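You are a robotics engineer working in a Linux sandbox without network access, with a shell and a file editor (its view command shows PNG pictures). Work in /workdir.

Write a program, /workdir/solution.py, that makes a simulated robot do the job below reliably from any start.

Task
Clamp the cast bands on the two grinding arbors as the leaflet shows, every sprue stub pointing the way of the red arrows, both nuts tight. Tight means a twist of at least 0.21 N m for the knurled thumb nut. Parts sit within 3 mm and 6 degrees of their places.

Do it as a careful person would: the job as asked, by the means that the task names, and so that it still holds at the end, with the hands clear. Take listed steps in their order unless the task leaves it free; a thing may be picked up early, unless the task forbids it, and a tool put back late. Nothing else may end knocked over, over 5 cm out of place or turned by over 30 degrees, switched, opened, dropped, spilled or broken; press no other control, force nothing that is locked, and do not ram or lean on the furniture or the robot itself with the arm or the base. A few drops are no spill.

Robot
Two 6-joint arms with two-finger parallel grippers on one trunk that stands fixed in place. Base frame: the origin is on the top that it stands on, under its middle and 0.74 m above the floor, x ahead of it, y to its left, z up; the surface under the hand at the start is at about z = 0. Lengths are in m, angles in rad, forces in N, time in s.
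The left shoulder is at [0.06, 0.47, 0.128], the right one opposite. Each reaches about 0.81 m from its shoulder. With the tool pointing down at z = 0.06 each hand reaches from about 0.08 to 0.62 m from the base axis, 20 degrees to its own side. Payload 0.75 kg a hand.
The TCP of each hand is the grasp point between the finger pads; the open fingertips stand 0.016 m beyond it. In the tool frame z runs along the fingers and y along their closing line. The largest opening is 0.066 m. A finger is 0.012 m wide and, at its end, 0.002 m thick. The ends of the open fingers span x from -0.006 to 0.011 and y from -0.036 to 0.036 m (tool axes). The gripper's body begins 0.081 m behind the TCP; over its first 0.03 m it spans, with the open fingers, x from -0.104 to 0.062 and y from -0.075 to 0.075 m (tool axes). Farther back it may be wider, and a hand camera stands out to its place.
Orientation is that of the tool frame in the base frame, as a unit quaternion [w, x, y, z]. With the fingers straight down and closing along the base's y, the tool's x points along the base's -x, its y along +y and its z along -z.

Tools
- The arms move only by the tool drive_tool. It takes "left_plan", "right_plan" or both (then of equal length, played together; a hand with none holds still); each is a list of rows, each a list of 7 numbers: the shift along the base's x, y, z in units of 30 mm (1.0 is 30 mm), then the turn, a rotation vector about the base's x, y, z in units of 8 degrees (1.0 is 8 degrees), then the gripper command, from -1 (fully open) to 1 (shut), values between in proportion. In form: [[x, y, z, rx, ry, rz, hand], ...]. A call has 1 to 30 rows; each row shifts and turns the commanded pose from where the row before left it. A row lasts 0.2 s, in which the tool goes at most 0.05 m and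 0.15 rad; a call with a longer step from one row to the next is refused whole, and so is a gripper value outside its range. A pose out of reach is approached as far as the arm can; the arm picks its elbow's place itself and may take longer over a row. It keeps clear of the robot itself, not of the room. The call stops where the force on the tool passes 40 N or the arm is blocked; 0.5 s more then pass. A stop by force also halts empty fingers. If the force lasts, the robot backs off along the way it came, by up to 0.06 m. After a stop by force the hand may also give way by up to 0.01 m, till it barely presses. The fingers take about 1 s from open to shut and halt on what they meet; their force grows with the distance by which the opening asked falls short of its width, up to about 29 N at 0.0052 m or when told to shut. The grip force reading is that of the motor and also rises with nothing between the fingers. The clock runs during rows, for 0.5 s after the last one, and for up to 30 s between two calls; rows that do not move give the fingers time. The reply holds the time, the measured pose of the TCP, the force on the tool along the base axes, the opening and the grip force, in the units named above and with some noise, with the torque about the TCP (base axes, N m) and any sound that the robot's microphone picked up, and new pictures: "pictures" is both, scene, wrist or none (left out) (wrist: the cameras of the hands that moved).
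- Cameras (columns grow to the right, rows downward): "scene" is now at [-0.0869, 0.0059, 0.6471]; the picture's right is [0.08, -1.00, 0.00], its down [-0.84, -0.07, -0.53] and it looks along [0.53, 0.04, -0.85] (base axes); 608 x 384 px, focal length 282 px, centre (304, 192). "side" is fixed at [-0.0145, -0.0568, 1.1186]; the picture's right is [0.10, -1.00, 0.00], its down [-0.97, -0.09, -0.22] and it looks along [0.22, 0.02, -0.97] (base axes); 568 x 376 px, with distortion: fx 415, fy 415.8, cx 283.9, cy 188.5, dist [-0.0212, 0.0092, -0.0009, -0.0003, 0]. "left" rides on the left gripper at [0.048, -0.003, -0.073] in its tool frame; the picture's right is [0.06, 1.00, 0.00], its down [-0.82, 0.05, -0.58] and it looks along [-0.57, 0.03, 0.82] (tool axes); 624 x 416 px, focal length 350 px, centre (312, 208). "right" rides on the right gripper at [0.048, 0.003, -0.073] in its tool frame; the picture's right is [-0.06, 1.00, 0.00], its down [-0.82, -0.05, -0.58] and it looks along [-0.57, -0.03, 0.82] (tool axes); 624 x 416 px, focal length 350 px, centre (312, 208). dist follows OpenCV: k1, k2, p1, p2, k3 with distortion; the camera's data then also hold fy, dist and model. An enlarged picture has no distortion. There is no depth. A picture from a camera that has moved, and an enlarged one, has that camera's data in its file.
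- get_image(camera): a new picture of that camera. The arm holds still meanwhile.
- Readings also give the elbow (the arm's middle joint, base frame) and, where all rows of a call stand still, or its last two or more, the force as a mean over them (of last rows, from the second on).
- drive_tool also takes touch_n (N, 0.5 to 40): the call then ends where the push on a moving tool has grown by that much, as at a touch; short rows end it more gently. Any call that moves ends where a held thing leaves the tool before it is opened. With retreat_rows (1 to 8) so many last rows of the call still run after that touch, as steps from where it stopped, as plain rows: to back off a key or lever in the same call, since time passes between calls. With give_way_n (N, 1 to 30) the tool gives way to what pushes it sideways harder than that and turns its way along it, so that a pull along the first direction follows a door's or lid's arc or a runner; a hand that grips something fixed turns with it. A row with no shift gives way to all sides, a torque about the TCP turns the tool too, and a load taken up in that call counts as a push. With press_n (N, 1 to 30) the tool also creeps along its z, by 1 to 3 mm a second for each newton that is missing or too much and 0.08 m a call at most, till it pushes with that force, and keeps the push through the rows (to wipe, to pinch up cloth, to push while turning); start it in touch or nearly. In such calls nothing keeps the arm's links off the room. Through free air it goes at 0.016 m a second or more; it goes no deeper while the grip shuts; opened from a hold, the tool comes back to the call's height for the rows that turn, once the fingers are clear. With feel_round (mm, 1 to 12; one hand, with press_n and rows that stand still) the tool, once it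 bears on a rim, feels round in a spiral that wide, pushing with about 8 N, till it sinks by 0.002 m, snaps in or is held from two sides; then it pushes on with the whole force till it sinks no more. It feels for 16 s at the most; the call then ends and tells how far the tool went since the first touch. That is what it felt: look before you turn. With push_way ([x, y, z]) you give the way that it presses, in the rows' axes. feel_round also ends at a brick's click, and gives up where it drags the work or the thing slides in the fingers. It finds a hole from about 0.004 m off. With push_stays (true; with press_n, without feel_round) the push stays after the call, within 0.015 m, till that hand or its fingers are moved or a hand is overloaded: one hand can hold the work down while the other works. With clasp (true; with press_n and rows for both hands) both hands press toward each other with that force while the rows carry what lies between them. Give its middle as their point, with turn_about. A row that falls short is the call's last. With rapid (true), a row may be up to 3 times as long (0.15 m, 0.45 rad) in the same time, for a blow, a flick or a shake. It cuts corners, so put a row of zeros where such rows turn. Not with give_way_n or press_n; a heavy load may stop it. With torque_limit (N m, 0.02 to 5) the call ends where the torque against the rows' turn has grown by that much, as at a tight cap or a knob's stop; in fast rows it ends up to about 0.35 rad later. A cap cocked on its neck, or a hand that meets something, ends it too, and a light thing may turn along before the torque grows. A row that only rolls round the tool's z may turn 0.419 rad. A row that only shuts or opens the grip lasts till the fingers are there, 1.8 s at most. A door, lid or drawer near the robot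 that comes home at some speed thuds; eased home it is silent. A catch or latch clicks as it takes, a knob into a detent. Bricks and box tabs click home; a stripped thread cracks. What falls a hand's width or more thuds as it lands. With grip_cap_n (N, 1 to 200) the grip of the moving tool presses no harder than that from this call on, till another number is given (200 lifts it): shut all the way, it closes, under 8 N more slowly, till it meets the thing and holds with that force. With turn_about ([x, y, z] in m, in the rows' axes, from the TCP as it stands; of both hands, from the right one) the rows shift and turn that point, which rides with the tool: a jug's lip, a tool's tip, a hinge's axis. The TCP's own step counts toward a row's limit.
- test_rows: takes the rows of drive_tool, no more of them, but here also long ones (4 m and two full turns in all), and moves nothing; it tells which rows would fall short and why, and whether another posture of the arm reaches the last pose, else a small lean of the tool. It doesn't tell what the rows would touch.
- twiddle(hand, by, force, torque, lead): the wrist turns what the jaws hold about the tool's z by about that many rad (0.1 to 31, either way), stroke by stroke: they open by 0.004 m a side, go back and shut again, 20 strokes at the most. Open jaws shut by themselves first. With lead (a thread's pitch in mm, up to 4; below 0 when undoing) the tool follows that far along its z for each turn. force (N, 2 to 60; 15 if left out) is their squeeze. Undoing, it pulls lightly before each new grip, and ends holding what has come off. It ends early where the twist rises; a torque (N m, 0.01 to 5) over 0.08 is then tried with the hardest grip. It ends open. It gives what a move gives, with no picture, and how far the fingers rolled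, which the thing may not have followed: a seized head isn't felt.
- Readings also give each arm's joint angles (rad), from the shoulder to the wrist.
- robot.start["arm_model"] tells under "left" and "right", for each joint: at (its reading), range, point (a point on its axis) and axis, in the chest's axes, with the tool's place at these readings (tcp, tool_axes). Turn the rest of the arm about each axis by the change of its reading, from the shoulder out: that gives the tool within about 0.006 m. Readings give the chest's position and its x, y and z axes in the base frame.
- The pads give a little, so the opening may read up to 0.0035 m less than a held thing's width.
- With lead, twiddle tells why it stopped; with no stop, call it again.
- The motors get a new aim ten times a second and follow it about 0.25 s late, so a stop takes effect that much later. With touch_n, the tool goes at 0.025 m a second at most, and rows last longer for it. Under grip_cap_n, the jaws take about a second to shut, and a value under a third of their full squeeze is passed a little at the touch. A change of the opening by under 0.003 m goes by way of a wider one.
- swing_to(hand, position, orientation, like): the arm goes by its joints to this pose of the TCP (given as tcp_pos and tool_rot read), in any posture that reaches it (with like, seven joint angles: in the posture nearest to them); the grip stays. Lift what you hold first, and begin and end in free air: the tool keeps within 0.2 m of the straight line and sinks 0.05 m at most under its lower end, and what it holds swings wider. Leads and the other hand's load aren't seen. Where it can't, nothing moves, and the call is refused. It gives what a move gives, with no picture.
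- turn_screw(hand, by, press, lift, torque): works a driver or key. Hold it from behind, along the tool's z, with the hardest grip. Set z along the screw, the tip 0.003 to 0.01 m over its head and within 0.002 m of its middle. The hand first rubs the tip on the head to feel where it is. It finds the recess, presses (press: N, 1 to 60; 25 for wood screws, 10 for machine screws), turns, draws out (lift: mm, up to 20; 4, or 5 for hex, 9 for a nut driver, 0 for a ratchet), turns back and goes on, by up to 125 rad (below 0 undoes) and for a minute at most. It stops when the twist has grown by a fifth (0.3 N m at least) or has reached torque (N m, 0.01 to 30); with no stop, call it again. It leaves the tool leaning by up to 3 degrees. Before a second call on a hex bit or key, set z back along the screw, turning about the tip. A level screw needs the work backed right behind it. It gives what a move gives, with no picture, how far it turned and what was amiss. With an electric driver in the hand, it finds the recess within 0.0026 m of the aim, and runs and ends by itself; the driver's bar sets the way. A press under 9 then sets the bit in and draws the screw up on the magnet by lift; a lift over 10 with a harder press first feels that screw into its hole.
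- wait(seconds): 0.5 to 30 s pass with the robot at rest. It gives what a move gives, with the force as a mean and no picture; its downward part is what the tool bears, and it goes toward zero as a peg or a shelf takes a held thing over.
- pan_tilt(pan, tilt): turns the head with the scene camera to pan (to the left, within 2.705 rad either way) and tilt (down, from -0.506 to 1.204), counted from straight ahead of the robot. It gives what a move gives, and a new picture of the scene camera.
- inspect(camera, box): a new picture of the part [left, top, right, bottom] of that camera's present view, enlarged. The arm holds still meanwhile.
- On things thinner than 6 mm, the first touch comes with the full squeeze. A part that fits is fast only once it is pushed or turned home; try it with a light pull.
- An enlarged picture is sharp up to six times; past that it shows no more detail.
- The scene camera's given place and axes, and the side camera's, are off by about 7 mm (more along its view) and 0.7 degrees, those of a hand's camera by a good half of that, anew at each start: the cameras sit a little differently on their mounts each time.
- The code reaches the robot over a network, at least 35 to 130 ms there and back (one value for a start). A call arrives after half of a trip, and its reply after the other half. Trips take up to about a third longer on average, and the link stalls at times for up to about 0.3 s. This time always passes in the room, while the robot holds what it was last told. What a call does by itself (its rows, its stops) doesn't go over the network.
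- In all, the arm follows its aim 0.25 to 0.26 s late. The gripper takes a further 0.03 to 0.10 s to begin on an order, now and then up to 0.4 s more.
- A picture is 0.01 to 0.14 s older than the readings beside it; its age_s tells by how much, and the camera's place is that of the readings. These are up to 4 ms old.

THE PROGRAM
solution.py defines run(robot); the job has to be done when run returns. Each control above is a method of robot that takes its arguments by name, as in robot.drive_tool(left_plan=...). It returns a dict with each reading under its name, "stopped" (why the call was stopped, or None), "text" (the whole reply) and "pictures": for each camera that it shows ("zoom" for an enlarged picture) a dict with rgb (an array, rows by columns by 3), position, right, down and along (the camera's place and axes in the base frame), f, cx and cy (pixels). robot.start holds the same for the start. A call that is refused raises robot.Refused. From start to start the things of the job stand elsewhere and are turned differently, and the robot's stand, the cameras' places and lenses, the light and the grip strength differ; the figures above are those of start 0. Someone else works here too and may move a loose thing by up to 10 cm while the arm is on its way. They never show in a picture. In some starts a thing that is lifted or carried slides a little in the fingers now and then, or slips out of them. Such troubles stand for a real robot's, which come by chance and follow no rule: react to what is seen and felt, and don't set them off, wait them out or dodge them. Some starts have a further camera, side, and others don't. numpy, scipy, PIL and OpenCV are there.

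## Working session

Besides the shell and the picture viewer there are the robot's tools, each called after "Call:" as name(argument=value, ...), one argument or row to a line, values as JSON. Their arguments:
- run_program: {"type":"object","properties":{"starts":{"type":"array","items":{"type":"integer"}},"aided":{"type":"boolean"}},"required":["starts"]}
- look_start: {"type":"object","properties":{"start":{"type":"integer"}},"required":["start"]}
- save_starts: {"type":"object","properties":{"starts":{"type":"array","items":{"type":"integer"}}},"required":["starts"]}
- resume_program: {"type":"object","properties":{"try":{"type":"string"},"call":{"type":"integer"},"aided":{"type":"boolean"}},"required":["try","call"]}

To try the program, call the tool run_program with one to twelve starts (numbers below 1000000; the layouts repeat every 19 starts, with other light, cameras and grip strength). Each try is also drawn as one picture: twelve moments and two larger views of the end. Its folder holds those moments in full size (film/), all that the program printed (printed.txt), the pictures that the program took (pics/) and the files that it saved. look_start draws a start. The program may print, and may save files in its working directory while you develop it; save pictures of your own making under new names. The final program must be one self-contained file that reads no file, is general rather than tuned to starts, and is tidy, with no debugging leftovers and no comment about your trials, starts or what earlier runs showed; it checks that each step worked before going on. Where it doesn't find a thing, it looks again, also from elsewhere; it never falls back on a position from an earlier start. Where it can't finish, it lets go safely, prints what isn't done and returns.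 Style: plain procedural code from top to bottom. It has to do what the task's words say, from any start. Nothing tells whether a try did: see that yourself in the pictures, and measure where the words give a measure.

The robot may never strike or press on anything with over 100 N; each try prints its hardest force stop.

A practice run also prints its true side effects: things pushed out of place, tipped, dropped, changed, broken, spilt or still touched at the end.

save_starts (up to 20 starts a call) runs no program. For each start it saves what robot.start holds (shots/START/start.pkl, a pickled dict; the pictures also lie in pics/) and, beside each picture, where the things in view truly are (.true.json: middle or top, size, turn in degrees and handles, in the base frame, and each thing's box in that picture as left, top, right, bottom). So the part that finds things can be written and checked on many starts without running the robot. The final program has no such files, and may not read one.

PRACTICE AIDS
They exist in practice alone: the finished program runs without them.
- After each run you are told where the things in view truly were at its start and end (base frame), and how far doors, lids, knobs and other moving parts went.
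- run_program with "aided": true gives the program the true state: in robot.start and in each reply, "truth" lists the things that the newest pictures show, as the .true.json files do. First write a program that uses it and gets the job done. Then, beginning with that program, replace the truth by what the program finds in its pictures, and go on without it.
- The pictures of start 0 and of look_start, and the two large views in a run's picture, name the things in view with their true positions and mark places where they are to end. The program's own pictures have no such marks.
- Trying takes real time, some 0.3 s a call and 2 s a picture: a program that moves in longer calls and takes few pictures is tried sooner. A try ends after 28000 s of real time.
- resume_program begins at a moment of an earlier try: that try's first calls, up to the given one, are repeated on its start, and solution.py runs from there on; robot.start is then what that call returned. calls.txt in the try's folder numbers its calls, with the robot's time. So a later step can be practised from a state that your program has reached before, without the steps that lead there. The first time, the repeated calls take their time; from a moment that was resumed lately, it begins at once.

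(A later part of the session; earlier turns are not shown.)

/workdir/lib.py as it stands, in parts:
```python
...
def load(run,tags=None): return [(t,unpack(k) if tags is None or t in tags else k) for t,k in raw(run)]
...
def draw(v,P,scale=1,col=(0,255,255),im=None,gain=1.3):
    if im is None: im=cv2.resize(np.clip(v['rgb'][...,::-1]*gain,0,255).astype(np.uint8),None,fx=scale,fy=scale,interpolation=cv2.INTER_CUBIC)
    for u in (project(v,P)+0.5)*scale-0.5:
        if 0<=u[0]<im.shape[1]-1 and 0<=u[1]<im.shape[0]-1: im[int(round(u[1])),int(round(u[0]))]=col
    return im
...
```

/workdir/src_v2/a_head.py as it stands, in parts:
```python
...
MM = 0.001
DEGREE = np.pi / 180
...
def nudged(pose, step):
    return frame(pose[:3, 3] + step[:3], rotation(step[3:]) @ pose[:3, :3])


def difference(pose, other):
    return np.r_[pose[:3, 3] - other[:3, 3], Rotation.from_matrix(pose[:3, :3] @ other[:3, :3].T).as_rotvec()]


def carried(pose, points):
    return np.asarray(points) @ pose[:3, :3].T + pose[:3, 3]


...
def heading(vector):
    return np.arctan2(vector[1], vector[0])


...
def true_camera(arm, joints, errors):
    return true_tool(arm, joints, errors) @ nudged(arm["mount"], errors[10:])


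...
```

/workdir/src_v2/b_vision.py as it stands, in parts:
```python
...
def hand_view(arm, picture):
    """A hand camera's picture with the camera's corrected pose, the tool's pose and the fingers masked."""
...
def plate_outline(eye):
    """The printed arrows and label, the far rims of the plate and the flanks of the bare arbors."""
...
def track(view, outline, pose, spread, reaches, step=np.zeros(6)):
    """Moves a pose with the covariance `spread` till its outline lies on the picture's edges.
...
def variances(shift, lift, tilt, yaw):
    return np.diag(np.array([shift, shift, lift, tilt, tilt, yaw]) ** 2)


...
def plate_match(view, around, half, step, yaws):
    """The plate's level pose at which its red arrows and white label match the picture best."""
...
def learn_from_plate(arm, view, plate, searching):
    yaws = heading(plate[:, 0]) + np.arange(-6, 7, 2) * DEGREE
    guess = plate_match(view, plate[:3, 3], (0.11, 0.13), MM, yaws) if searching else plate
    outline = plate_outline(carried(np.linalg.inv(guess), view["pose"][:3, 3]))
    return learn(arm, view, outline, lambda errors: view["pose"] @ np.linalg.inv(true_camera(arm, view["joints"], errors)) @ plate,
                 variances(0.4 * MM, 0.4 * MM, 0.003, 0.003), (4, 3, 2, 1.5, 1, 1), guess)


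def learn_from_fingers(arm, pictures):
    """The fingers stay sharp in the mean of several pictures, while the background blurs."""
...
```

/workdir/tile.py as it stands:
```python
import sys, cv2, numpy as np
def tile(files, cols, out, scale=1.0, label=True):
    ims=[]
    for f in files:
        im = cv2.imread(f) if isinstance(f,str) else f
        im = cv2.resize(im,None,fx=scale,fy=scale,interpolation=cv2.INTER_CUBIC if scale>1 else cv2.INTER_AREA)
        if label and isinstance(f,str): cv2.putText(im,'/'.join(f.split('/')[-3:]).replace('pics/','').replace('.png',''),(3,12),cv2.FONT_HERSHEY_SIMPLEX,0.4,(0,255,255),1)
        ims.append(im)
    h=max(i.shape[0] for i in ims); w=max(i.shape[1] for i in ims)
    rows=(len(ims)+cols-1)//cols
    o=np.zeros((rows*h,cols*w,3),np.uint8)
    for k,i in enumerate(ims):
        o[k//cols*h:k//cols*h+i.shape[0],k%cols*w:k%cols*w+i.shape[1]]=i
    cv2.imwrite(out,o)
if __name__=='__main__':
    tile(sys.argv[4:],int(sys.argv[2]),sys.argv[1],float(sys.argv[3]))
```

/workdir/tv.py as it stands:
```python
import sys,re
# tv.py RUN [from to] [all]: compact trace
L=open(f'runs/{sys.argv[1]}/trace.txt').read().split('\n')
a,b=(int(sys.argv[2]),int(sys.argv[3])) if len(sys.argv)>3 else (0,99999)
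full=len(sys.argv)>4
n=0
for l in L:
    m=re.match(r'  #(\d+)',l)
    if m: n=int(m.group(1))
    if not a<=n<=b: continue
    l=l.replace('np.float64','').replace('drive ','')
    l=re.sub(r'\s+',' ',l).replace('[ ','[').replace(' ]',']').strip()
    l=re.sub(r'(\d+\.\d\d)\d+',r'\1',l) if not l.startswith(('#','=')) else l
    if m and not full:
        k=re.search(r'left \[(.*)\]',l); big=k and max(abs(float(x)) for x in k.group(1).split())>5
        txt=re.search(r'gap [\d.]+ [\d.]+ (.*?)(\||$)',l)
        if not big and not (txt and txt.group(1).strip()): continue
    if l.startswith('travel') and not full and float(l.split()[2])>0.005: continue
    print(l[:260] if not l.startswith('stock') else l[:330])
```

```bash
cd /workdir && python3 tv.py 019_start8 372 440 all | cut -c1-250
```

```text
#372 527.2 l F [1.6, -2.9, -3.2] T 0.0 gap 0.0201 26.2 | to [221.4 61.1 108.1 -10.9 0.] left [-0.7 0.4 -0. 0.2 0.]
held [3.00 -0.59 16.99] change [-0. 0.2 1.1 -0.1 7.4 -3.] [(0.54), (0.7)]
#374 528.5 l F [4.1, -8.9, -0.2] T 0.09 gap 0.0201 25.6 | to [221.4 60.7 109.2 -14. 0.] left [0.1 0.9 1.1 0. -0.2]
#375 530.3 l F [-0.3, 3.3, 5.4] T -0.15 gap 0.0205 25.8 | to [221.4 60.7 74.2 -14. 0.] left [0.2 -2.5 -0.4 0.6 -0.1]
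#376 531.4 l F [-2.0, 4.1, 5.5] T -0.12 gap 0.0205 25.8 | to [221.4 60.7 74.2 -14. 0.] left [-0.1 -2.9 1.1 -0.3 -0.4]
#377 532.4 l F [-2.6, 8.3, -5.0] T -0.09 gap 0.0205 25.6 | to [221.4 60.7 74.2 -14. 0.] left [0.4 -2.7 1.1 -0.3 -0.3]
#378 533.5 l F [-1.1, 5.3, -2.4] T 0.05 gap 0.0205 25.3 | to [221.4 60.7 74.2 -14. 0.] left [0.4 -2.7 1.1 -0.3 -0.3]
#379 534.5 l F [-2.5, 10.1, -4.0] T 0.16 gap 0.0205 26.1 | to [221.4 60.7 74.2 -14. 0.] left [0.4 -2.7 1.1 0.1 -0.3]
#380 536.4 l F [-0.4, 7.6, 9.9] T -0.15 gap 0.0202 26.0 | to [221.4 60.7 56. -14. 0.] left [-1.6 -2.8 -3.2 0.3 0.1]
JAM [-1.60 -2.83 -3.24 4.53 1.42]
#381 538.6 l F [0.4, 0.1, -5.7] T -0.04 gap 0.0202 26.0 | to [221.4 60.7 109.2 -14. 0.] left [-1.5 3.6 -1.9 0.1 0.5]
held [1.82 -0.94 17.81] change [-1.2 -0.4 0.8 -0.6 1.9 -2.4] [(0.53), (0.58)]
#383 539.8 l F [5.0, -12.7, 0.6] T 0.11 gap 0.0202 26.2 | to [220.3 61.3 110. -16.6 0.] left [-1. 2.7 -2. -0.2 0.1]
#384 541.7 l F [-1.1, 2.2, 28.9] T 0.03 gap 0.0205 26.3 | to [220.3 61.3 75. -16.6 0.] left [-0.1 4.1 -21.5 -0. 1.1]
RESYNC [-1.51 32.27 23.99 -4.60 -21.25 -1.87]
#385 543.0 l F [-1.1, 0.9, 1.2] T 0.02 gap 0.0204 25.7 stopped in row 4 (left hand): the force on the tool passed its limit at 53 N (the readings are from after the stop); the commanded pose is now the measured one | to [220.3 61.3 75. -16.6 0.] left
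#386 545.5 l F [1.1, -1.6, 2.6] T 0.03 gap 0.0204 25.9 stopped in row 10 (left hand): the force on the tool passed its limit at 43 N (the readings are from after the stop); the commanded pose is now the measured one | to [220.3 61.3 56.8 -16.6 0.] le
JAM [-0.64 4.01 -40.05 -2.21 37.07]
#387 546.8 l F [-1.5, 1.2, -5.0] T 0.12 gap 0.0204 26.5 | to [220.3 61.3 110. -16.6 0.] left [0.1 0.1 -0.8 -0. 0.]
free [112. 56. 0.] 0.05
travel 2 0.01
#388 549.4 l F [5.9, -7.6, 0.5] T 0.12 gap 0.0204 26.0 | to [307.9 219.3 118. -16.6 0.] left [0.1 -0.3 2.4 0.2 -0.1]
#389 552.0 l F [-0.7, 10.0, -2.0] T -0.12 gap 0.0204 26.4 | to [114. 55.6 118. -40. 0.] left [1.7 -0.2 0. 0.1 -0.1]
#390 553.9 l F [0.4, -1.4, 2.8] T -0.08 gap 0.0204 26.3 | to [114. 55.6 24.6 -40. 0.] left [-0. -1.4 2.6 -0.3 -0.5]
#391 555.8 l F [0.1, -1.5, 3.3] T -0.07 gap 0.0204 26.1 | to [114. 55.6 4.6 -40. 0.] left [0.2 -0.4 1.9 -0.4 -0.4]
#392 557.2 l F [2.1, -2.8, 1.6] T 0.04 gap 0.0332 0.1
#393 559.2 l F [0.6, 0.0, -4.8] T -0.04 gap 0.0332 0.0 | to [113.5 55.7 118. -39.7 0.] left [-0.6 1.1 -0.8 -0.1 0.3]
===== rose band left [0.1123 0.0559 0.] attempt 1
travel 1 0.01
#394 560.3 l F [1.6, -11.0, 0.6] T 0.07 gap 0.0332 0.0 | to [112.3 55.9 118. -40. 0.] left [0.1 -1.9 1.1 0.2 -0.1]
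upright rose band [110.34 53.61 0.91] score 0.84 sup 0.70
fallen [110.55 53.46 2.99] tilt 4.88 122.11 foot -1.14 score 0.52 sup 0.76
stub 155.36 0.73
plan [-64.64 -39.75] 0.01 0.01 0.01
travel 1 0.01
#398 563.0 l F [-1.0, 10.2, -2.4] T 0.12 gap 0.0332 0.1 | to [111.6 50.9 118. -64.7 0.] left [0.1 0.2 0. -0.3 0.2]
#399 564.6 l F [-0.4, -1.1, 4.1] T 0.0 gap 0.0332 0.1 | to [111.6 50.9 41.6 -64.7 0.] left [-0. 0.5 0.1 0.2 0.2]
upright rose band [110.20 56.34 0.62] score 0.84 sup 0.92
stub 155.36 0.79
#401 566.8 l F [-0.8, -1.8, 3.0] T 0.06 gap 0.0332 0.0 | to [111.5 53.6 9.2 -64.7 0.] left [0.4 0.9 1.2 0.2 0.]
#402 568.0 l F [-0.2, -2.1, 4.2] T 0.07 gap 0.0332 0.0 | to [111.5 53.6 1.4 -64.7 0.] left [-0.4 0.6 -0.6 0.2 0.2]
#403 569.5 l F [-1.4, 1.9, 3.1] T 0.01 gap 0.02 26.2
#404 571.1 l F [0.5, -0.3, -5.0] T 0.0 gap 0.02 26.2 | to [111.5 53.5 16.2 -64.8 0.1] left [-2. 0.8 0.3 0.1 0.1]
#405 573.2 l F [-0.2, 0.1, -5.5] T 0.1 gap 0.02 26.1 | to [113.4 52.7 118. -65. 0.] left [0.1 -0.8 0.4 0.2 -0.1]
travel 1 0.01
#406 574.8 l F [-3.4, 10.8, -2.7] T -0.12 gap 0.02 26.3 | to [183.3 60.7 118. -39.8 0.] left [-1.4 -0.4 -0.2 -0.3 0.2]
held [5.00 -0.83 17.05] change [1.3 -0.8 -0.6 0.3 -1.7 -1.] [(0.96), (0.96)]
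#408 576.5 l F [-5.1, 9.8, -1.8] T 0.13 gap 0.02 25.6 | to [222.6 58.2 109.3 -40.9 0.] left [-0.3 -0.3 -1. -0.2 0.3]
#409 578.3 l F [0.4, -1.1, 3.0] T 0.08 gap 0.02 25.9 | to [222.6 58.2 74.3 -40.9 0.] left [-1. -0.9 2.1 0.3 -0.1]
#410 580.1 l F [-0.7, 4.9, 11.0] T -0.21 gap 0.0201 25.6 | to [222.6 58.2 56.1 -40.9 0.] left [-0. -4.4 -3.1 -0. -0.6]
JAM [-0.02 -4.44 -3.10 -0.31 -10.09]
#411 582.4 l F [0.3, -0.1, -5.6] T -0.07 gap 0.0201 26.2 | to [222.6 58.2 109.3 -40.9 0.] left [-0.8 -0.2 -0.8 -0.1 -0.1]
held [4.61 -0.52 19.16] change [-0.4 0.3 2.1 -0.5 8.4 -5.] [(0.5), (0.77)]
#413 583.6 l F [4.6, -10.3, 0.8] T 0.12 gap 0.0201 26.3 | to [221.9 57.9 111.4 -46.2 0.] left [0.3 -0.2 1.4 -0.3 0.]
#414 585.5 l F [-1.5, -0.2, 5.4] T 0.08 gap 0.0201 26.0 | to [221.9 57.9 76.4 -46.2 0.] left [-0.1 -1.9 1. 0.1 -0.5]
#415 587.3 l F [0.4, 3.7, 10.6] T -0.2 gap 0.0201 26.4 | to [221.9 57.9 58.2 -46.2 0.] left [-1.6 -2.9 -3.2 -0.2 0.]
JAM [-1.63 -2.93 -3.15 -3.95 0.17]
#416 589.5 l F [0.6, 0.3, -5.2] T 0.06 gap 0.0201 25.9 | to [221.9 57.9 111.4 -46.2 0.] left [-1.4 0.2 -0.4 0. -0.1]
held [4.12 -0.44 20.01] change [-0.5 0.1 0.8 -0.3 2.4 -2.] [(0.54), (0.61)]
#418 590.8 l F [3.8, -11.7, 0.2] T 0.11 gap 0.0201 25.5 | to [221.4 58.1 112.2 -48.3 0.] left [0.4 -0.3 1.4 -0.2 -0.]
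#419 592.6 l F [-0.7, 0.8, 4.7] T 0.1 gap 0.0201 25.4 | to [221.4 58.1 77.2 -48.3 0.] left [0. -1.6 -1.4 0.3 -0.2]
#420 594.5 l F [0.3, 3.4, 9.5] T -0.22 gap 0.0201 26.2 | to [221.4 58.1 59. -48.3 0.] left [-2.5 -2.6 -2.5 -0.2 -0.2]
#421 595.9 l F [-0.6, 4.6, 18.5] T -0.22 gap 0.02 25.2 | to [221.4 58.1 44.3 -48.3 0.] left [-3.6 -1.8 -10.8 -0.4 0.5]
JAM [-3.55 -1.76 -10.76 -7.16 8.55]
#422 598.4 l F [0.5, -0.2, -4.4] T 0.07 gap 0.0198 26.0 | to [221.4 58.1 112.2 -48.3 0.] left [-2.3 0.3 -0.7 -0.1 0.4]
free [112. 56. 0.] 0.05
travel 2 0.01
#423 601.0 l F [5.4, -8.0, 0.7] T 0.15 gap 0.0198 26.3 | to [307.9 219.3 118. -48.2 0.] left [-1.2 0.4 0.4 -0.1 0.5]
#424 603.6 l F [-0.6, 10.3, -2.3] T -0.08 gap 0.0198 26.3 | to [115.4 53.7 118. -40. 0.] left [0.9 1.1 1. 0.2 -0.2]
#425 605.5 l F [-0.3, -1.1, 3.2] T -0.01 gap 0.0198 26.1 | to [115.4 53.7 26.3 -40. 0.] left [-0.1 0.8 0.4 -0.1 -0.]
#426 607.3 l F [-1.2, -1.4, 3.9] T 0.08 gap 0.0198 25.8 | to [115.4 53.7 6.3 -40. 0.] left [-1.3 -0.3 -0.4 -0.4 -0.2]
#427 608.8 l F [-1.4, -3.1, 2.4] T 0.06 gap 0.0328 0.1
#428 610.8 l F [1.4, -2.2, -4.5] T 0.02 gap 0.0328 0.1 | to [116.6 53.9 118. -39.8 0.] left [-0.3 -0.5 0.4 0.2 -0.3]
===== rose band left [0.1137 0.056 0.] attempt 2
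travel 1 0.01
#429 611.9 l F [2.7, -11.3, 0.6] T -0.07 gap 0.0328 0.1 | to [113.7 56. 118. -40. 0.] left [-0.5 -0.1 0. 0. -0.1]
upright rose band [105.92 56.72 -0.23] score 0.85 sup 0.54
fallen [108.51 54.38 -10.27] tilt 3.69 112.88 foot -14.21 score 0.50 sup 0.71
stub -175.04 0.74
plan [34.96 30.24] 0.01 0.01 0.02
travel 1 0.01
#433 616.1 l F [2.3, -10.8, 1.4] T -0.13 gap 0.0328 0.0 | to [108.4 58.4 118. 35. 0.] left [1.1 -1.3 0.3 0.2 -1.3]
#434 617.8 l F [0.6, -0.1, 3.1] T -0.06 gap 0.0328 0.0 | to [108.4 58.4 41.6 35. 0.] left [1.8 -0.1 -1. -0. -1.3]
upright rose band [105.96 58.46 0.99] score 0.85 sup 0.92
stub -175.04 0.80
#436 619.8 l F [0.3, -1.0, 2.9] T -0.06 gap 0.0328 0.1 | to [108.4 60.2 9.6 35. 0.] left [1.4 1.1 0.1 -0.2 -1.]
#437 621.1 l F [0.4, -0.7, 3.1] T -0.03 gap 0.0328 0.0 | to [108.4 60.2 1.8 35. 0.] left [2.2 0.9 -0.4 -0.2 -1.]
#438 622.1 l F [0.2, 9.3, 1.3] T -0.04 gap 0.0328 0.1 | to [108.4 60.2 1.8 35. 0.] left [2.1 -0.1 1. 0.1 -0.5]
#439 623.1 l F [1.5, 0.9, -4.0] T -0.05 gap 0.0328 0.1 | to [108.4 60.2 1.8 35. 0.] left [1.5 -0.7 0.5 -0.1 -0.3]
#440 624.2 l F [2.0, -11.4, -2.9] T -0.08 gap 0.0328 0.1 | to [108.4 60.2 1.8 35. 0.] left [1.8 0.7 0.2 0.1 -0.4]
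```

```bash
cd /workdir && python3 tv.py 019_start8 0 372 | tail -75 | cut -c1-220; python3 tv.py 019_start8 440 530 | cut -c1-220
```

```text
JAM [-0.80 -3.23 -5.74 1.79 1.66]
free [112. 56. 0.] 0.05
===== yellow band left [0.1105 0.0551 0.] attempt 3
upright yellow band [109.92 53.12 0.48] score 0.80 sup 0.96
stub -155.65 0.78
plan [44.35 20.24] 0.01 0.02 0.01
upright yellow band [111.10 55.33 -0.00] score 0.81 sup 0.85
stub -155.65 0.81
held [2.83 -0.75 16.94] change [-0.1 -0.7 -0.3 -0. 2.2 -1.5] [(0.96), (0.94)]
#186 269.8 l F [1.1, 3.2, 7.6] T -0.09 gap 0.0233 25.7 | to [221.1 -21.5 55.9 18.9 0.] left [-2.4 -5.6 -0.8 -0.4 0.1]
#187 271.7 l F [0.6, 3.8, 6.2] T -0.08 gap 0.0237 26.5 | to [221.1 -21.5 28.6 18.9 0.] left [-2.6 -5.1 0.4 -0.5 0.1]
placed [0.9 2. -0.6 -0.6 0.2 5.] sup 0.96 tint 0.91 stub 0.88
plan [5.24 0.24] 0.01 0.02 0.02
#200 287.7 l F [-3.2, 10.6, 1.3] T 0.21 gap 0.0239 26.3 | to [221.5 -23.1 27.2 0.2 0.] left [0.6 -6.5 1.4 -0.2 -0.3]
placed [1.3 1.4 -0.4 -0.6 0.2 -3.5] sup 0.98 tint 0.90 stub 0.87
plan [-3.25 0.24] 0.01 0.02 0.02
#215 305.2 l F [-6.5, 22.2, 1.9] T -0.13 gap 0.0238 25.9 | to [221.2 -23.1 25.6 0.2 0.] left [-0. -6.2 1.4 0.1 -0.4]
placed [1.2 1.3 -0.4 -0.6 0.2 -3.5] sup 0.95 tint 0.90 stub 0.87
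===== black spacer right [0.211 -0.176 0.021] attempt 0
upright black spacer [211.37 -176.50 23.5] score 0.58 sup 0.80
plan [10. -10.] 0.01 0.01 0.02
upright black spacer [211.02 -176.73 22.83] score 0.79 sup 0.73
fallen [211.24 -176.70 25.02] tilt 3.57 -159.72 foot 21.39 score 0.56 sup 0.89
held [3.24 0.11 15.89] change [-0.3 0.1 -1.3 -0.3 0.4 0.] [(0.94), (0.96)]
placed [-0.7 -0.2 0.7 0.2 0.2 -0.] sup 0.93 tint 0.58 stub 1
===== blue spacer left [0.295 0.184 0.021] attempt 0
upright blue spacer [295.19 189.22 22.49] score 0.97 sup 0.90
plan [-50.00 0.] 0.01 0.01 0.02
upright blue spacer [293.82 192.15 22.08] score 0.96 sup 0.97
held [3.64 -0.82 17.00] change [0.4 -0.8 0.9 0.1 -1.5 0.] [(0.93), (0.99)]
#263 371.5 l F [6.5, -18.1, 2.3] T -0.1 gap 0.0234 25.8 | to [222.3 -22.3 109.2 0. 0.] left [-1.4 -0.9 5.1 -0.1 -0.1]
#266 376.2 l F [2.2, -1.4, 14.6] T 0.04 gap 0.0234 26.0 | to [222.3 -22.3 56. 0. 0.] left [-1.4 -2.2 -8.6 -0.2 0.3]
JAM [-1.37 -2.18 -8.64 -3.27 5.28]
held [3.44 -0.75 16.78] change [-0.2 0.1 -0.2 -0.4 -1.2 -0.1] [(0.94), (0.9)]
#271 383.2 l F [3.4, -2.9, 14.7] T 0.06 gap 0.0234 26.0 | to [222.1 -22.4 55.8 0. 0.] left [-1.6 -2.3 -8.9 -0.2 0.3]
JAM [-1.57 -2.26 -8.86 -3.27 5.28]
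held [3.41 -0.73 16.76] change [-0. 0. -0. -0.5 0.2 -0.1] [(0.93), (0.9)]
#276 390.0 l F [2.1, 0.4, 14.3] T -0.19 gap 0.0234 25.7 | to [222.1 -22.4 55.8 0. 0.] left [-1.6 -1.7 -9.4 -0.5 -0.]
JAM [-1.56 -1.70 -9.35 -8.09 -0.66]
free [112. 56. 0.] 0.05
===== blue spacer left [0.112 0.0556 0.] attempt 1
upright blue spacer [110.58 52.76 0.54] score 0.95 sup 0.89
plan [39.69 30.] 0.01 0.01 0.01
upright blue spacer [111.93 54.73 0.12] score 0.87 sup 0.98
held [3.13 -0.70 17.47] change [-0.7 -0.7 0.3 0.5 1.2 -0.] [(1.0), (0.97)]
JAM [-0.53 -3.00 -5.00 1.48 1.14]
held [2.33 -0.80 15.81] change [-0.8 -0.1 -1.7 -0.3 -18.6 0.2] [(0.54), (0.87)]
#308 435.1 l F [0.4, 4.0, 12.7] T -0.16 gap 0.0229 25.9 | to [220.3 -21.2 54.8 30. 0.] left [-0.8 -1.4 -8.2 -0.3 -0.]
JAM [-0.81 -1.36 -8.22 -5.51 -0.78]
held [2.20 -0.82 15.82] change [-0.1 -0. 0. 0.1 -0.9 0.1] [(0.92), (0.96)]
#313 441.3 l F [-0.2, -1.2, 17.0] T -0.05 gap 0.0229 26.1 | to [220.2 -21.3 73. 30. 0.] left [1.1 0.9 -14.1 0.1 -0.5]
RESYNC [-0.26 20.65 10.41 -5.16 -13.94 0.]
#317 446.6 l F [0.3, -8.3, 12.2] T -0.1 gap 0.0229 26.0 | to [220.2 -21.3 54.8 30. 0.] left [6.9 3.3 13.1 0.6 -0.2]
#318 447.8 l F [-1.7, -0.2, 18.4] T -0.08 gap 0.0228 25.7 | to [220.2 -21.3 34.1 30. 0.] left [7. 3.5 2.3 0.6 -0.4]
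#320 451.3 l F [-0.1, -3.7, -3.6] T 0.13 gap 0.0368 0.1 | to [219.8 -21.8 118. 29.9 0.] left [0.5 -0.2 15.5 0. 0.3]
RESYNC [-1.54 -15.00 -25.22 0.46 24.31 -0.67]
placed [-0.4 1. -1.4 -0.1 -0.3 0.] sup 0.73 tint 0.0 stub 1
stock bar(302,10)0.77 black(355,128)0.35 blue (292,-166)0.65 blue (192,-40)0.49 large(228,-257)0.68 nut(169,309)0.71 nut(27,-99)0.63 rose (297,240)0.73 rose (261,-212)0.66 small(358,240)0.77 yello(178,-221)0.36 yello(243
===== blue spacer right [0.292 -0.166 0.021] attempt 2
upright blue spacer [291.93 -167.72 23.19] score 0.97 sup 0.85
plan [-0.00 0.] 0.01 0.01 0.02
upright blue spacer [291.44 -167.56 23.16] score 0.95 sup 0.85
held [2.78 0.11 15.82] change [0.1 0.1 -0.5 0.1 -0.1 0.] [(1.0), (1.0)]
placed [-0.3 0.4 0.5 0. -0.3 -0.] sup 0.98 tint 0.86 stub 1
===== rose band left [0.297 0.24 0.021] attempt 0
upright rose band [295.07 245.02 22.98] score 0.86 sup 0.94
stub -49.50 0.63
plan [120.50 -9.75] 0.01 0.02 0.02
upright rose band [295.19 247.18 22.37] score 0.84 sup 0.78
fallen [295.07 247.35 25.13] tilt 1.86 84.24 foot 21.51 score 0.58 sup 0.90
stub -50.00 0.66
held [3.01 -0.76 15.91] change [0.6 -0.8 -0.4 -0.5 2.6 -1.4] [(0.96), (0.96)]
#371 524.8 l F [-1.8, 5.1, 12.8] T -0.09 gap 0.0201 26.3 | to [221.4 61.1 54.9 -10.9 0.] left [-0.6 -4.4 -5.2 -0.3 -0.1]
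JAM [-0.60 -4.41 -5.22 -5.29 -2.51]
held [3.00 -0.59 16.99] change [-0. 0.2 1.1 -0.1 7.4 -3.] [(0.54), (0.7)]
held [2.42 -0.86 17.46] change [-0.4 -0.8 -0.1 0.6 2.3 -0.5] [(0.94), (0.94)]
placed [-1.4 0.6 0.9 -0.5 0.3 -0.5] sup 0.88 tint 0.92 stub 0.50
===== yellow band right [0.178 -0.221 0.021] attempt 0
upright yellow band [179.52 -221.24 23.26] score 0.75 sup 0.86
stub -161.51 0.74
plan [8.49 -9.75] 0.01 0.01 0.02
upright yellow band [178.92 -221.28 23.35] score 0.76 sup 0.97
stub -161.51 0.78
held [2.99 0.13 16.85] change [0.3 0.1 0.1 -0. 0. -1.] [(0.99), (0.99)]
placed [-0.2 0. 1.5 0.2 -0.5 -0.5] sup 0.95 tint 0.90 stub 0.74
===== black spacer left [0.355 0.128 0.021] attempt 0
upright black spacer [356.80 136.78 20.71] score 0.75 sup 0.92
plan [59.99 50.] 0.01 0.02 0.03
upright black spacer [356.63 139.50 19.21] score 0.83 sup 0.90
held [3.24 -0.73 17.02] change [-0.2 -0.7 0. -0.3 1.1 0.] [(0.9), (0.88)]
placed [-1.1 1.2 0.4 -0.5 0.3 0.] sup 0.93 tint 0.6 stub 1
===== blue spacer right [0.193 -0.04 0.021] attempt 0
upright blue spacer [197.47 -40.65 12.60] score 0.71 sup 0.61
fallen [197.41 -40.63 15.89] tilt 4.46 -175.71 foot 11.98 score 0.59 sup 0.81
free [112. 56. 0.] 0.05
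stock bar(302,10)0.77 blue (192,-40)0.48 large(228,-257)0.68 nut(169,309)0.71 nut(27,-99)0.63 rose (261,-212)0.65 small(358,240)0.76 yello(243,-132)0.36
===== blue spacer right [0.193 -0.04 0.021] attempt 1
upright blue spacer [197.32 -40.60 12.59] score 0.73 sup 0.67
fallen [197.32 -40.62 15.67] tilt 4.15 -173.73 foot 11.82 score 0.59 sup 0.83
free [120. 16. 0.] 0.05
stock bar(302,10)0.77 large(228,-257)0.68 nut(169,309)0.72 nut(27,-99)0.63 rose (261,-212)0.66 small(358,240)0.77 yello(243,-132)0.36
stock bar(302,10)0.77 large(228,-257)0.67 nut(169,309)0.71 nut(27,-99)0.62 rose (261,-212)0.65 small(358,240)0.76 yello(243,-132)0.36
```

```bash
cd /workdir && for s in 1 4 8 14 15 16 17 19; do echo $s; grep -E '^(cal|plate)' runs/019_start$s/trace.txt | tr -s ' ' | cut -c1-230; done; python3 tv.py 019_start8 0 45 all | cut -c1-200 | head -60
```

```text
1
plate [ 0.2595 -0.0437 -0.0165] 0.8268
cal True 5 0 [ 1.5638 0.667 -0.4339 -5.1554 -1.8482 -2.0112] 0.0256 [-16.1881 -12.5911 0.4451 2.5619 0.8957 4.4836] [ 0.0134 -0.0395 -0.3459]
cal True 5 0 [ 0.993 -0.4697 0.9101 0.8419 0.3894 -6.2829] 0.0199 [ 3.0573 -9.5338 1.6639 2.862 0.02 -2.8209] [0.0543 0.5454 0.2674]
4
plate [ 0.2686 -0.0433 -0.0049] 0.8504
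cal True 5 0 [ 0.817 0.2737 -0.7546 -2.5087 0.8071 -0.5996] 0.0294 [ 1.8096 -8.5425 1.2756 -6.6047 -0.5035 1.1291] [-0.2487 -0.0707 -0.2476]
cal True 5 0 [-1.4179 -0.403 -0.3173 2.198 -2.0602 2.1743] 0.0041 [-13.5205 -8.8099 -0.0653 1.1679 -1.2607 -2.5393] [-0.0588 -0.0457 -0.1405]
8
plate [ 0.2188 0.0189 -0.0082] 0.8819
cal True 2 3 [-4.6767 0.5446 -0.0476 -4.446 -1.8231 0.3869] 0.0006 [-36.2998 15.1321 -1.5309 2.8486 -0.0472 -1.5618] [ 0.3062 -0.3491 -0.2018]
cal True 6 0 [-1.1789 0.9392 -1.1156 -4.4696 1.6646 2.8915] 0.039 [-9.2619 12.6011 -2.0589 3.3262 -2.5405 -1.6108] [-0.8225 -0.2496 -0.6107]
cal True 5 0 [-0.0664 0.1393 -0.5218 0.2959 -0.1738 -0.2098] 0.0196 [-3.1893 2.34 -0.1539 3.0871 -1.4785 -3.9676] [-0.1487 -0.0426 -0.1634]
14
plate [ 0.1789 -0.0301 -0.001 ] 0.8346
cal True 5 0 [-1.213 0.7668 -0.8831 -1.8916 1.1264 1.8041] 0.028 [-3.8391 1.0661 0.8989 4.636 0.0211 -5.4166] [-0.3113 0.1342 -0.2576]
cal True 5 0 [ 0.6246 0.4959 -0.9598 -2.1998 -1.7937 0.515 ] 0.0118 [ 2.0597 2.9216 -0.3474 0.1759 0.2955 2.991 ] [-0.2703 -0.3373 0.2393]
15
plate [ 0.1738 0.0121 -0.0015] 0.8465
cal True 5 0 [ 0.3139 0.6044 -1.1467 -1.6797 0.2817 -1.6699] 0.0293 [ 0.3167 -1.8926 0.846 0.9622 1.119 -11.3823] [0.2653 0.0202 0.1423]
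cal True 5 0 [-0.6323 0.1057 -0.512 0.4134 1.5263 0.4495] 0.0162 [ 4.4598 -4.0622 0.7384 0.4531 3.8142 -0.4022] [-0.1711 0.0416 0.1324]
16
plate [ 0.1628 -0.0393 0.0002] 0.8819
cal True 5 0 [ 1.049 0.1204 -0.5419 1.5412 -1.9676 -2.4747] 0.0145 [-0.4648 -0.3217 0.9394 -2.2162 0.8594 2.6305] [-0.146 -0.2239 -0.0588]
cal True 5 0 [-0.5874 0.2462 -0.4485 0.6711 0.9389 1.3712] 0.0139 [-7.6179 -4.8885 -0.3043 -2.9189 1.4456 2.2056] [ 0.0522 -0.043 -0.1493]
17
plate [ 0.2681 -0.0406 -0.0052] 0.9055
cal True 5 0 [ 0.8908 0.5183 -0.6343 -4.3528 1.3945 -0.0417] 0.0272 [-1.3109 -9.2045 0.907 -2.9732 3.2622 -0.7704] [-0.3941 -0.3462 -0.1147]
cal True 5 0 [ 0.3691 0.9167 -0.6009 -3.4421 -4.9626 2.407 ] 0.0173 [-23.4446 -1.7586 -0.6726 -4.287 -3.3968 -0.5399] [-0.0528 0.1946 0.5475]
19
plate [0.2161 0.0626 0.0008] 0.8701
cal True 5 0 [ 0.8931 0.5784 -0.6006 -1.0595 -1.1863 -2.9999] 0.0198 [-4.2704 1.3992 0.6006 1.8742 4.8177 -1.7845] [0.1031 0.0515 0.0098]
cal True 5 0 [-0.8082 -0.3364 -0.2857 0.4625 1.0094 1.1631] 0.0077 [-5.9651 -2.2909 -0.0047 -2.3656 2.002 -7.1697] [-0.6595 -0.2081 -0.2559]
#1 1.6 swing l F [7.6, -2.5, 4.9] T 0.09 gap 0.066 0.0
#2 3.4 swing r F [6.0, 2.4, 5.6] T -0.08 gap 0.066 0.1
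#3 4.6 pan_t r F [7.9, 2.4, 5.2] T -0.11 gap 0.066 0.0
plate [0.21 0.01 -0.00] 0.88
stock bar(302,10)0.77 black(211,-176)0.46 black(356,128)0.31 blue (295,184)0.69 blue (292,-166)0.67 large(228,-256)0.68 nut(169,309)0.71 nut(27,-99)0.63 rose (296,129)0.71 rose (297,240)0.71 rose (261
travel 1 0.01
#12 15.9 l F [-3.2, 8.8, -1.4] T -0.12 gap 0.066 0.1 | to [218.5 88.9 160. 0.2 0.] left [-0.1 -0.5 -0.6 0.3 0.]
travel 1 0.01
#14 18.3 l F [-0.5, 0.2, 2.8] T -0.15 gap 0.066 0.0 | to [218.5 78.9 120. 45.2 0.] left [-0.6 -0.1 -0.7 -0. -0.]
travel 1 0.01
#16 20.7 l F [-3.6, 10.6, -2.2] T 0.12 gap 0.066 0.1 | to [198.7 48.8 118. 0.2 0.] left [-0.5 0.5 -0.4 -0.2 -0.1]
travel 1 0.01
#18 24.1 l F [1.0, -5.1, -1.3] T 0.08 gap 0.066 0.0 | to [218.6 58.9 120. -79.8 0.] left [1.2 -2.4 1.6 -0.1 -0.4]
travel 1 0.01
#20 26.9 l F [-3.3, 7.2, -1.6] T 0.1 gap 0.066 0.0 | to [218.6 58.9 120. -139.8 0.] left [-0.2 1.7 -0.6 -0. 0.1]
cal True 2 3 [-4.67 0.54 -0.04 -4.44 -1.82 0.38] 0.00 [-36.29 15.13 -1.53 2.84 -0.04 -1.56] [0.30 -0.34 -0.20]
travel 1 0.01
#22 29.6 l F [-1.3, 8.4, -0.9] T -0.13 gap 0.066 0.1 | to [218.7 48.9 140. -109.8 0.] left [-0.6 -0.8 -0.7 -0.4 -0.3]
travel 1 0.01
#24 32.5 l F [4.6, -12.7, 2.2] T -0.13 gap 0.066 0.0 | to [218.6 68.9 140. -44.8 0.] left [-0.7 1.1 1.8 0.1 0.2]
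travel 1 0.01
#26 35.0 l F [-4.0, 14.6, -3.7] T -0.1 gap 0.066 0.1 | to [208.8 18.8 140. 0.2 0.] left [-0.3 -0.1 -0.2 -0.1 -0.2]
travel 1 0.01
#28 36.7 l F [4.5, -13.3, 2.6] T -0.07 gap 0.066 0.0 | to [218.6 58.9 140. 25.2 0.] left [0. 0.7 0.8 -0.1 -0.1]
cal True 6 0 [-1.17 0.93 -1.11 -4.46 1.66 2.89] 0.03 [-9.26 12.60 -2.05 3.32 -2.54 -1.61] [-0.82 -0.24 -0.61]
travel 1 0.01
#30 41.3 l F [7.2, -2.6, 2.4] T 0.17 gap 0.066 0.0 | to [330. 430. 170. 0. 0.] left [-0.8 -0.1 -1.1 0.2 0.4]
#31 42.2 swing l F [4.8, -1.9, 1.8] T 0.12 gap 0.066 0.1
travel 1 0.01
#32 45.8 r F [-4.3, -11.7, -4.9] T 0.12 gap 0.066 0.0 | to [219.1 -51.1 160. 0.2 0.] left [1.3 -0.4 -0.5 -0.3 0.1]
travel 1 0.01
#34 48.2 r F [2.1, 2.0, 4.4] T 0.09 gap 0.066 0.0 | to [219. -41.1 120. -44.8 0.] left [-1.6 0.6 -1.4 0.1 0.2]
travel 1 0.01
#36 50.6 r F [-4.5, -13.8, -3.3] T -0.08 gap 0.066 0.1 | to [198.9 -11.2 118. 0.2 0.] left [0.3 0.5 -1.8 0.1 -0.1]
travel 1 0.01
#38 54.0 r F [4.0, 13.6, 1.9] T -0.12 gap 0.066 0.1 | to [219. -21.1 120. 80.3 0.] left [1.2 -0.3 1.9 0.1 -0.1]
travel 1 0.01
#40 56.8 r F [0.6, 4.6, -2.2] T -0.13 gap 0.066 0.0 | to [219. -21.1 120. 140.3 0.] left [0.1 -0.5 -1.4 0. 0.2]
cal True 5 0 [-0.06 0.13 -0.52 0.29 -0.17 -0.20] 0.01 [-3.18 2.34 -0.15 3.08 -1.47 -3.96] [-0.14 -0.04 -0.16]
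===== rose band left [0.296 0.129 0.021] attempt 0
travel 1 0.01
#42 62.7 r F [7.8, 0.8, 2.0] T 0.08 gap 0.066 0.1 | to [330. -430. 170. 0. 0.] left [-0.4 -0.3 -0.9 -0.1 0.4]
#43 63.5 swing r F [-3.0, 0.6, -0.8] T 0.02 gap 0.066 0.0
travel 1 0.01
#44 66.6 l F [-5.4, 8.9, -3.2] T -0.11 gap 0.066 0.1 | to [296. 129. 118. 0. 0.] left [2.5 -0.7 0.2 0.3 0.]
upright rose band [295.49 133.69 21.89] score 0.85 sup 0.98
stub 104.50 0.63
plan [-75.5 0.24] 0.01 0.01 0.02
travel 1 0.01
```

```bash
cd /workdir && cat > c1.py <<'E'
from lib import *
import sys
run=sys.argv[1];idx=int(sys.argv[2])
L=[k for t,k in load(run,['cal0']) if t=='cal0']
k=L[idx];arm=k['arm'];plate=k['plate'];pics=k['pictures']
print(learn_from_fingers(arm,pics),arm['errors'][10:])
ims=[]
for p in pics:
    v=hand_view(arm,p)
    yaws = heading(plate[:, 0]) + np.arange(-6, 7, 2) * DEGREE
    guess = plate_match(v, plate[:3, 3], (0.11, 0.13), MM, yaws)
    outline = plate_outline(carried(np.linalg.inv(guess), v["pose"][:3, 3]))
    ap=lambda errors: v["pose"] @ np.linalg.inv(true_camera(arm, v["joints"], errors)) @ plate
    e=arm['errors'];expected=ap(e)
    J=np.array([difference(ap(e + 1e-5 * x), expected) / 1e-5 for x in np.eye(16)]).T
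    prior=J@arm['spread']@J.T+variances(0.4 * MM, 0.4 * MM, 0.003, 0.003)
    rough=nudged(guess, track(v, outline, guess, prior, (4, 3, 2, 1.5, 1, 1))[0])
    step,doubt,sup=track(v,outline,rough,variances(.01,.01,.1,.1),(1,1))
    T=nudged(rough,step);d=difference(T,expected)
    print(np.round(difference(guess,plate)*[1000,1000,1000,57,57,57],1),np.round(d*[1000,1000,1000,57,57,57],1),sup,d@np.linalg.solve(prior+doubt,d))
    im=draw(v,carried(guess,outline[:,:3]),1,(255,0,255));ims.append(draw(v,carried(T,outline[:,:3]),1,im=im))
    if len(sys.argv)>3: print(learn_from_plate(arm,v,plate,True))
tile(ims,3,'v/a.png')
E
rm -f v/*.png; python3 c1.py 019_start8 0 1;python3 c1.py 019_start8 0
```

```text
True [ 0.0026 -0.0005 -0.0019 -0.0029 -0.0002 -0.0054]
[22. -9.  0.  0.  0.  6.] [22.9 -7.4  2.4 -0.1  0.   8.4] 0.15789473684210525 13.709231281083321
False
[21.  9.  0.  0.  0.  0.] [22.8 10.4 -9.3  2.  -3.2 -0.8] 0.18032786885245902 3.4501735680835126
False
[-20. -29.   0.   0.   0.  -6.] [-20.6 -27.   -2.4   2.1  -0.9  -3. ] 0.30057803468208094 9.025680951654122
False
[-27. -29.   0.   0.   0.  -4.] [-26.  -25.    6.4   0.2   3.9  -3. ] 0.5789473684210527 10.738237997353085
True
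[-1. -5.  0.  0.  0. -2.] [-0.9 -7.7 -1.9 -0.9  0.5 -2.3] 0.5565610859728507 143.10760487495193
True
True [ 0.0026 -0.0005 -0.0019 -0.0029 -0.0002 -0.0054]
[22. -9.  0.  0.  0.  6.] [22.9 -7.4  2.4 -0.1  0.   8.4] 0.15789473684210525 13.709231281083321
[21.  9.  0.  0.  0.  0.] [22.8 10.4 -9.3  2.  -3.2 -0.8] 0.18032786885245902 3.4501735680835126
[-20. -29.   0.   0.   0.  -6.] [-20.6 -27.   -2.4   2.1  -0.9  -3. ] 0.30057803468208094 9.025680951654122
[-27. -29.   0.   0.   0.  -4.] [-26.  -25.    6.4   0.2   3.9  -3. ] 0.5789473684210527 10.738237997353085
[-31. -37.   0.   0.   0.  -6.] [-28.8 -32.6   3.5  -0.9   4.5  -4.9] 0.5927601809954751 14.719157293882079
```

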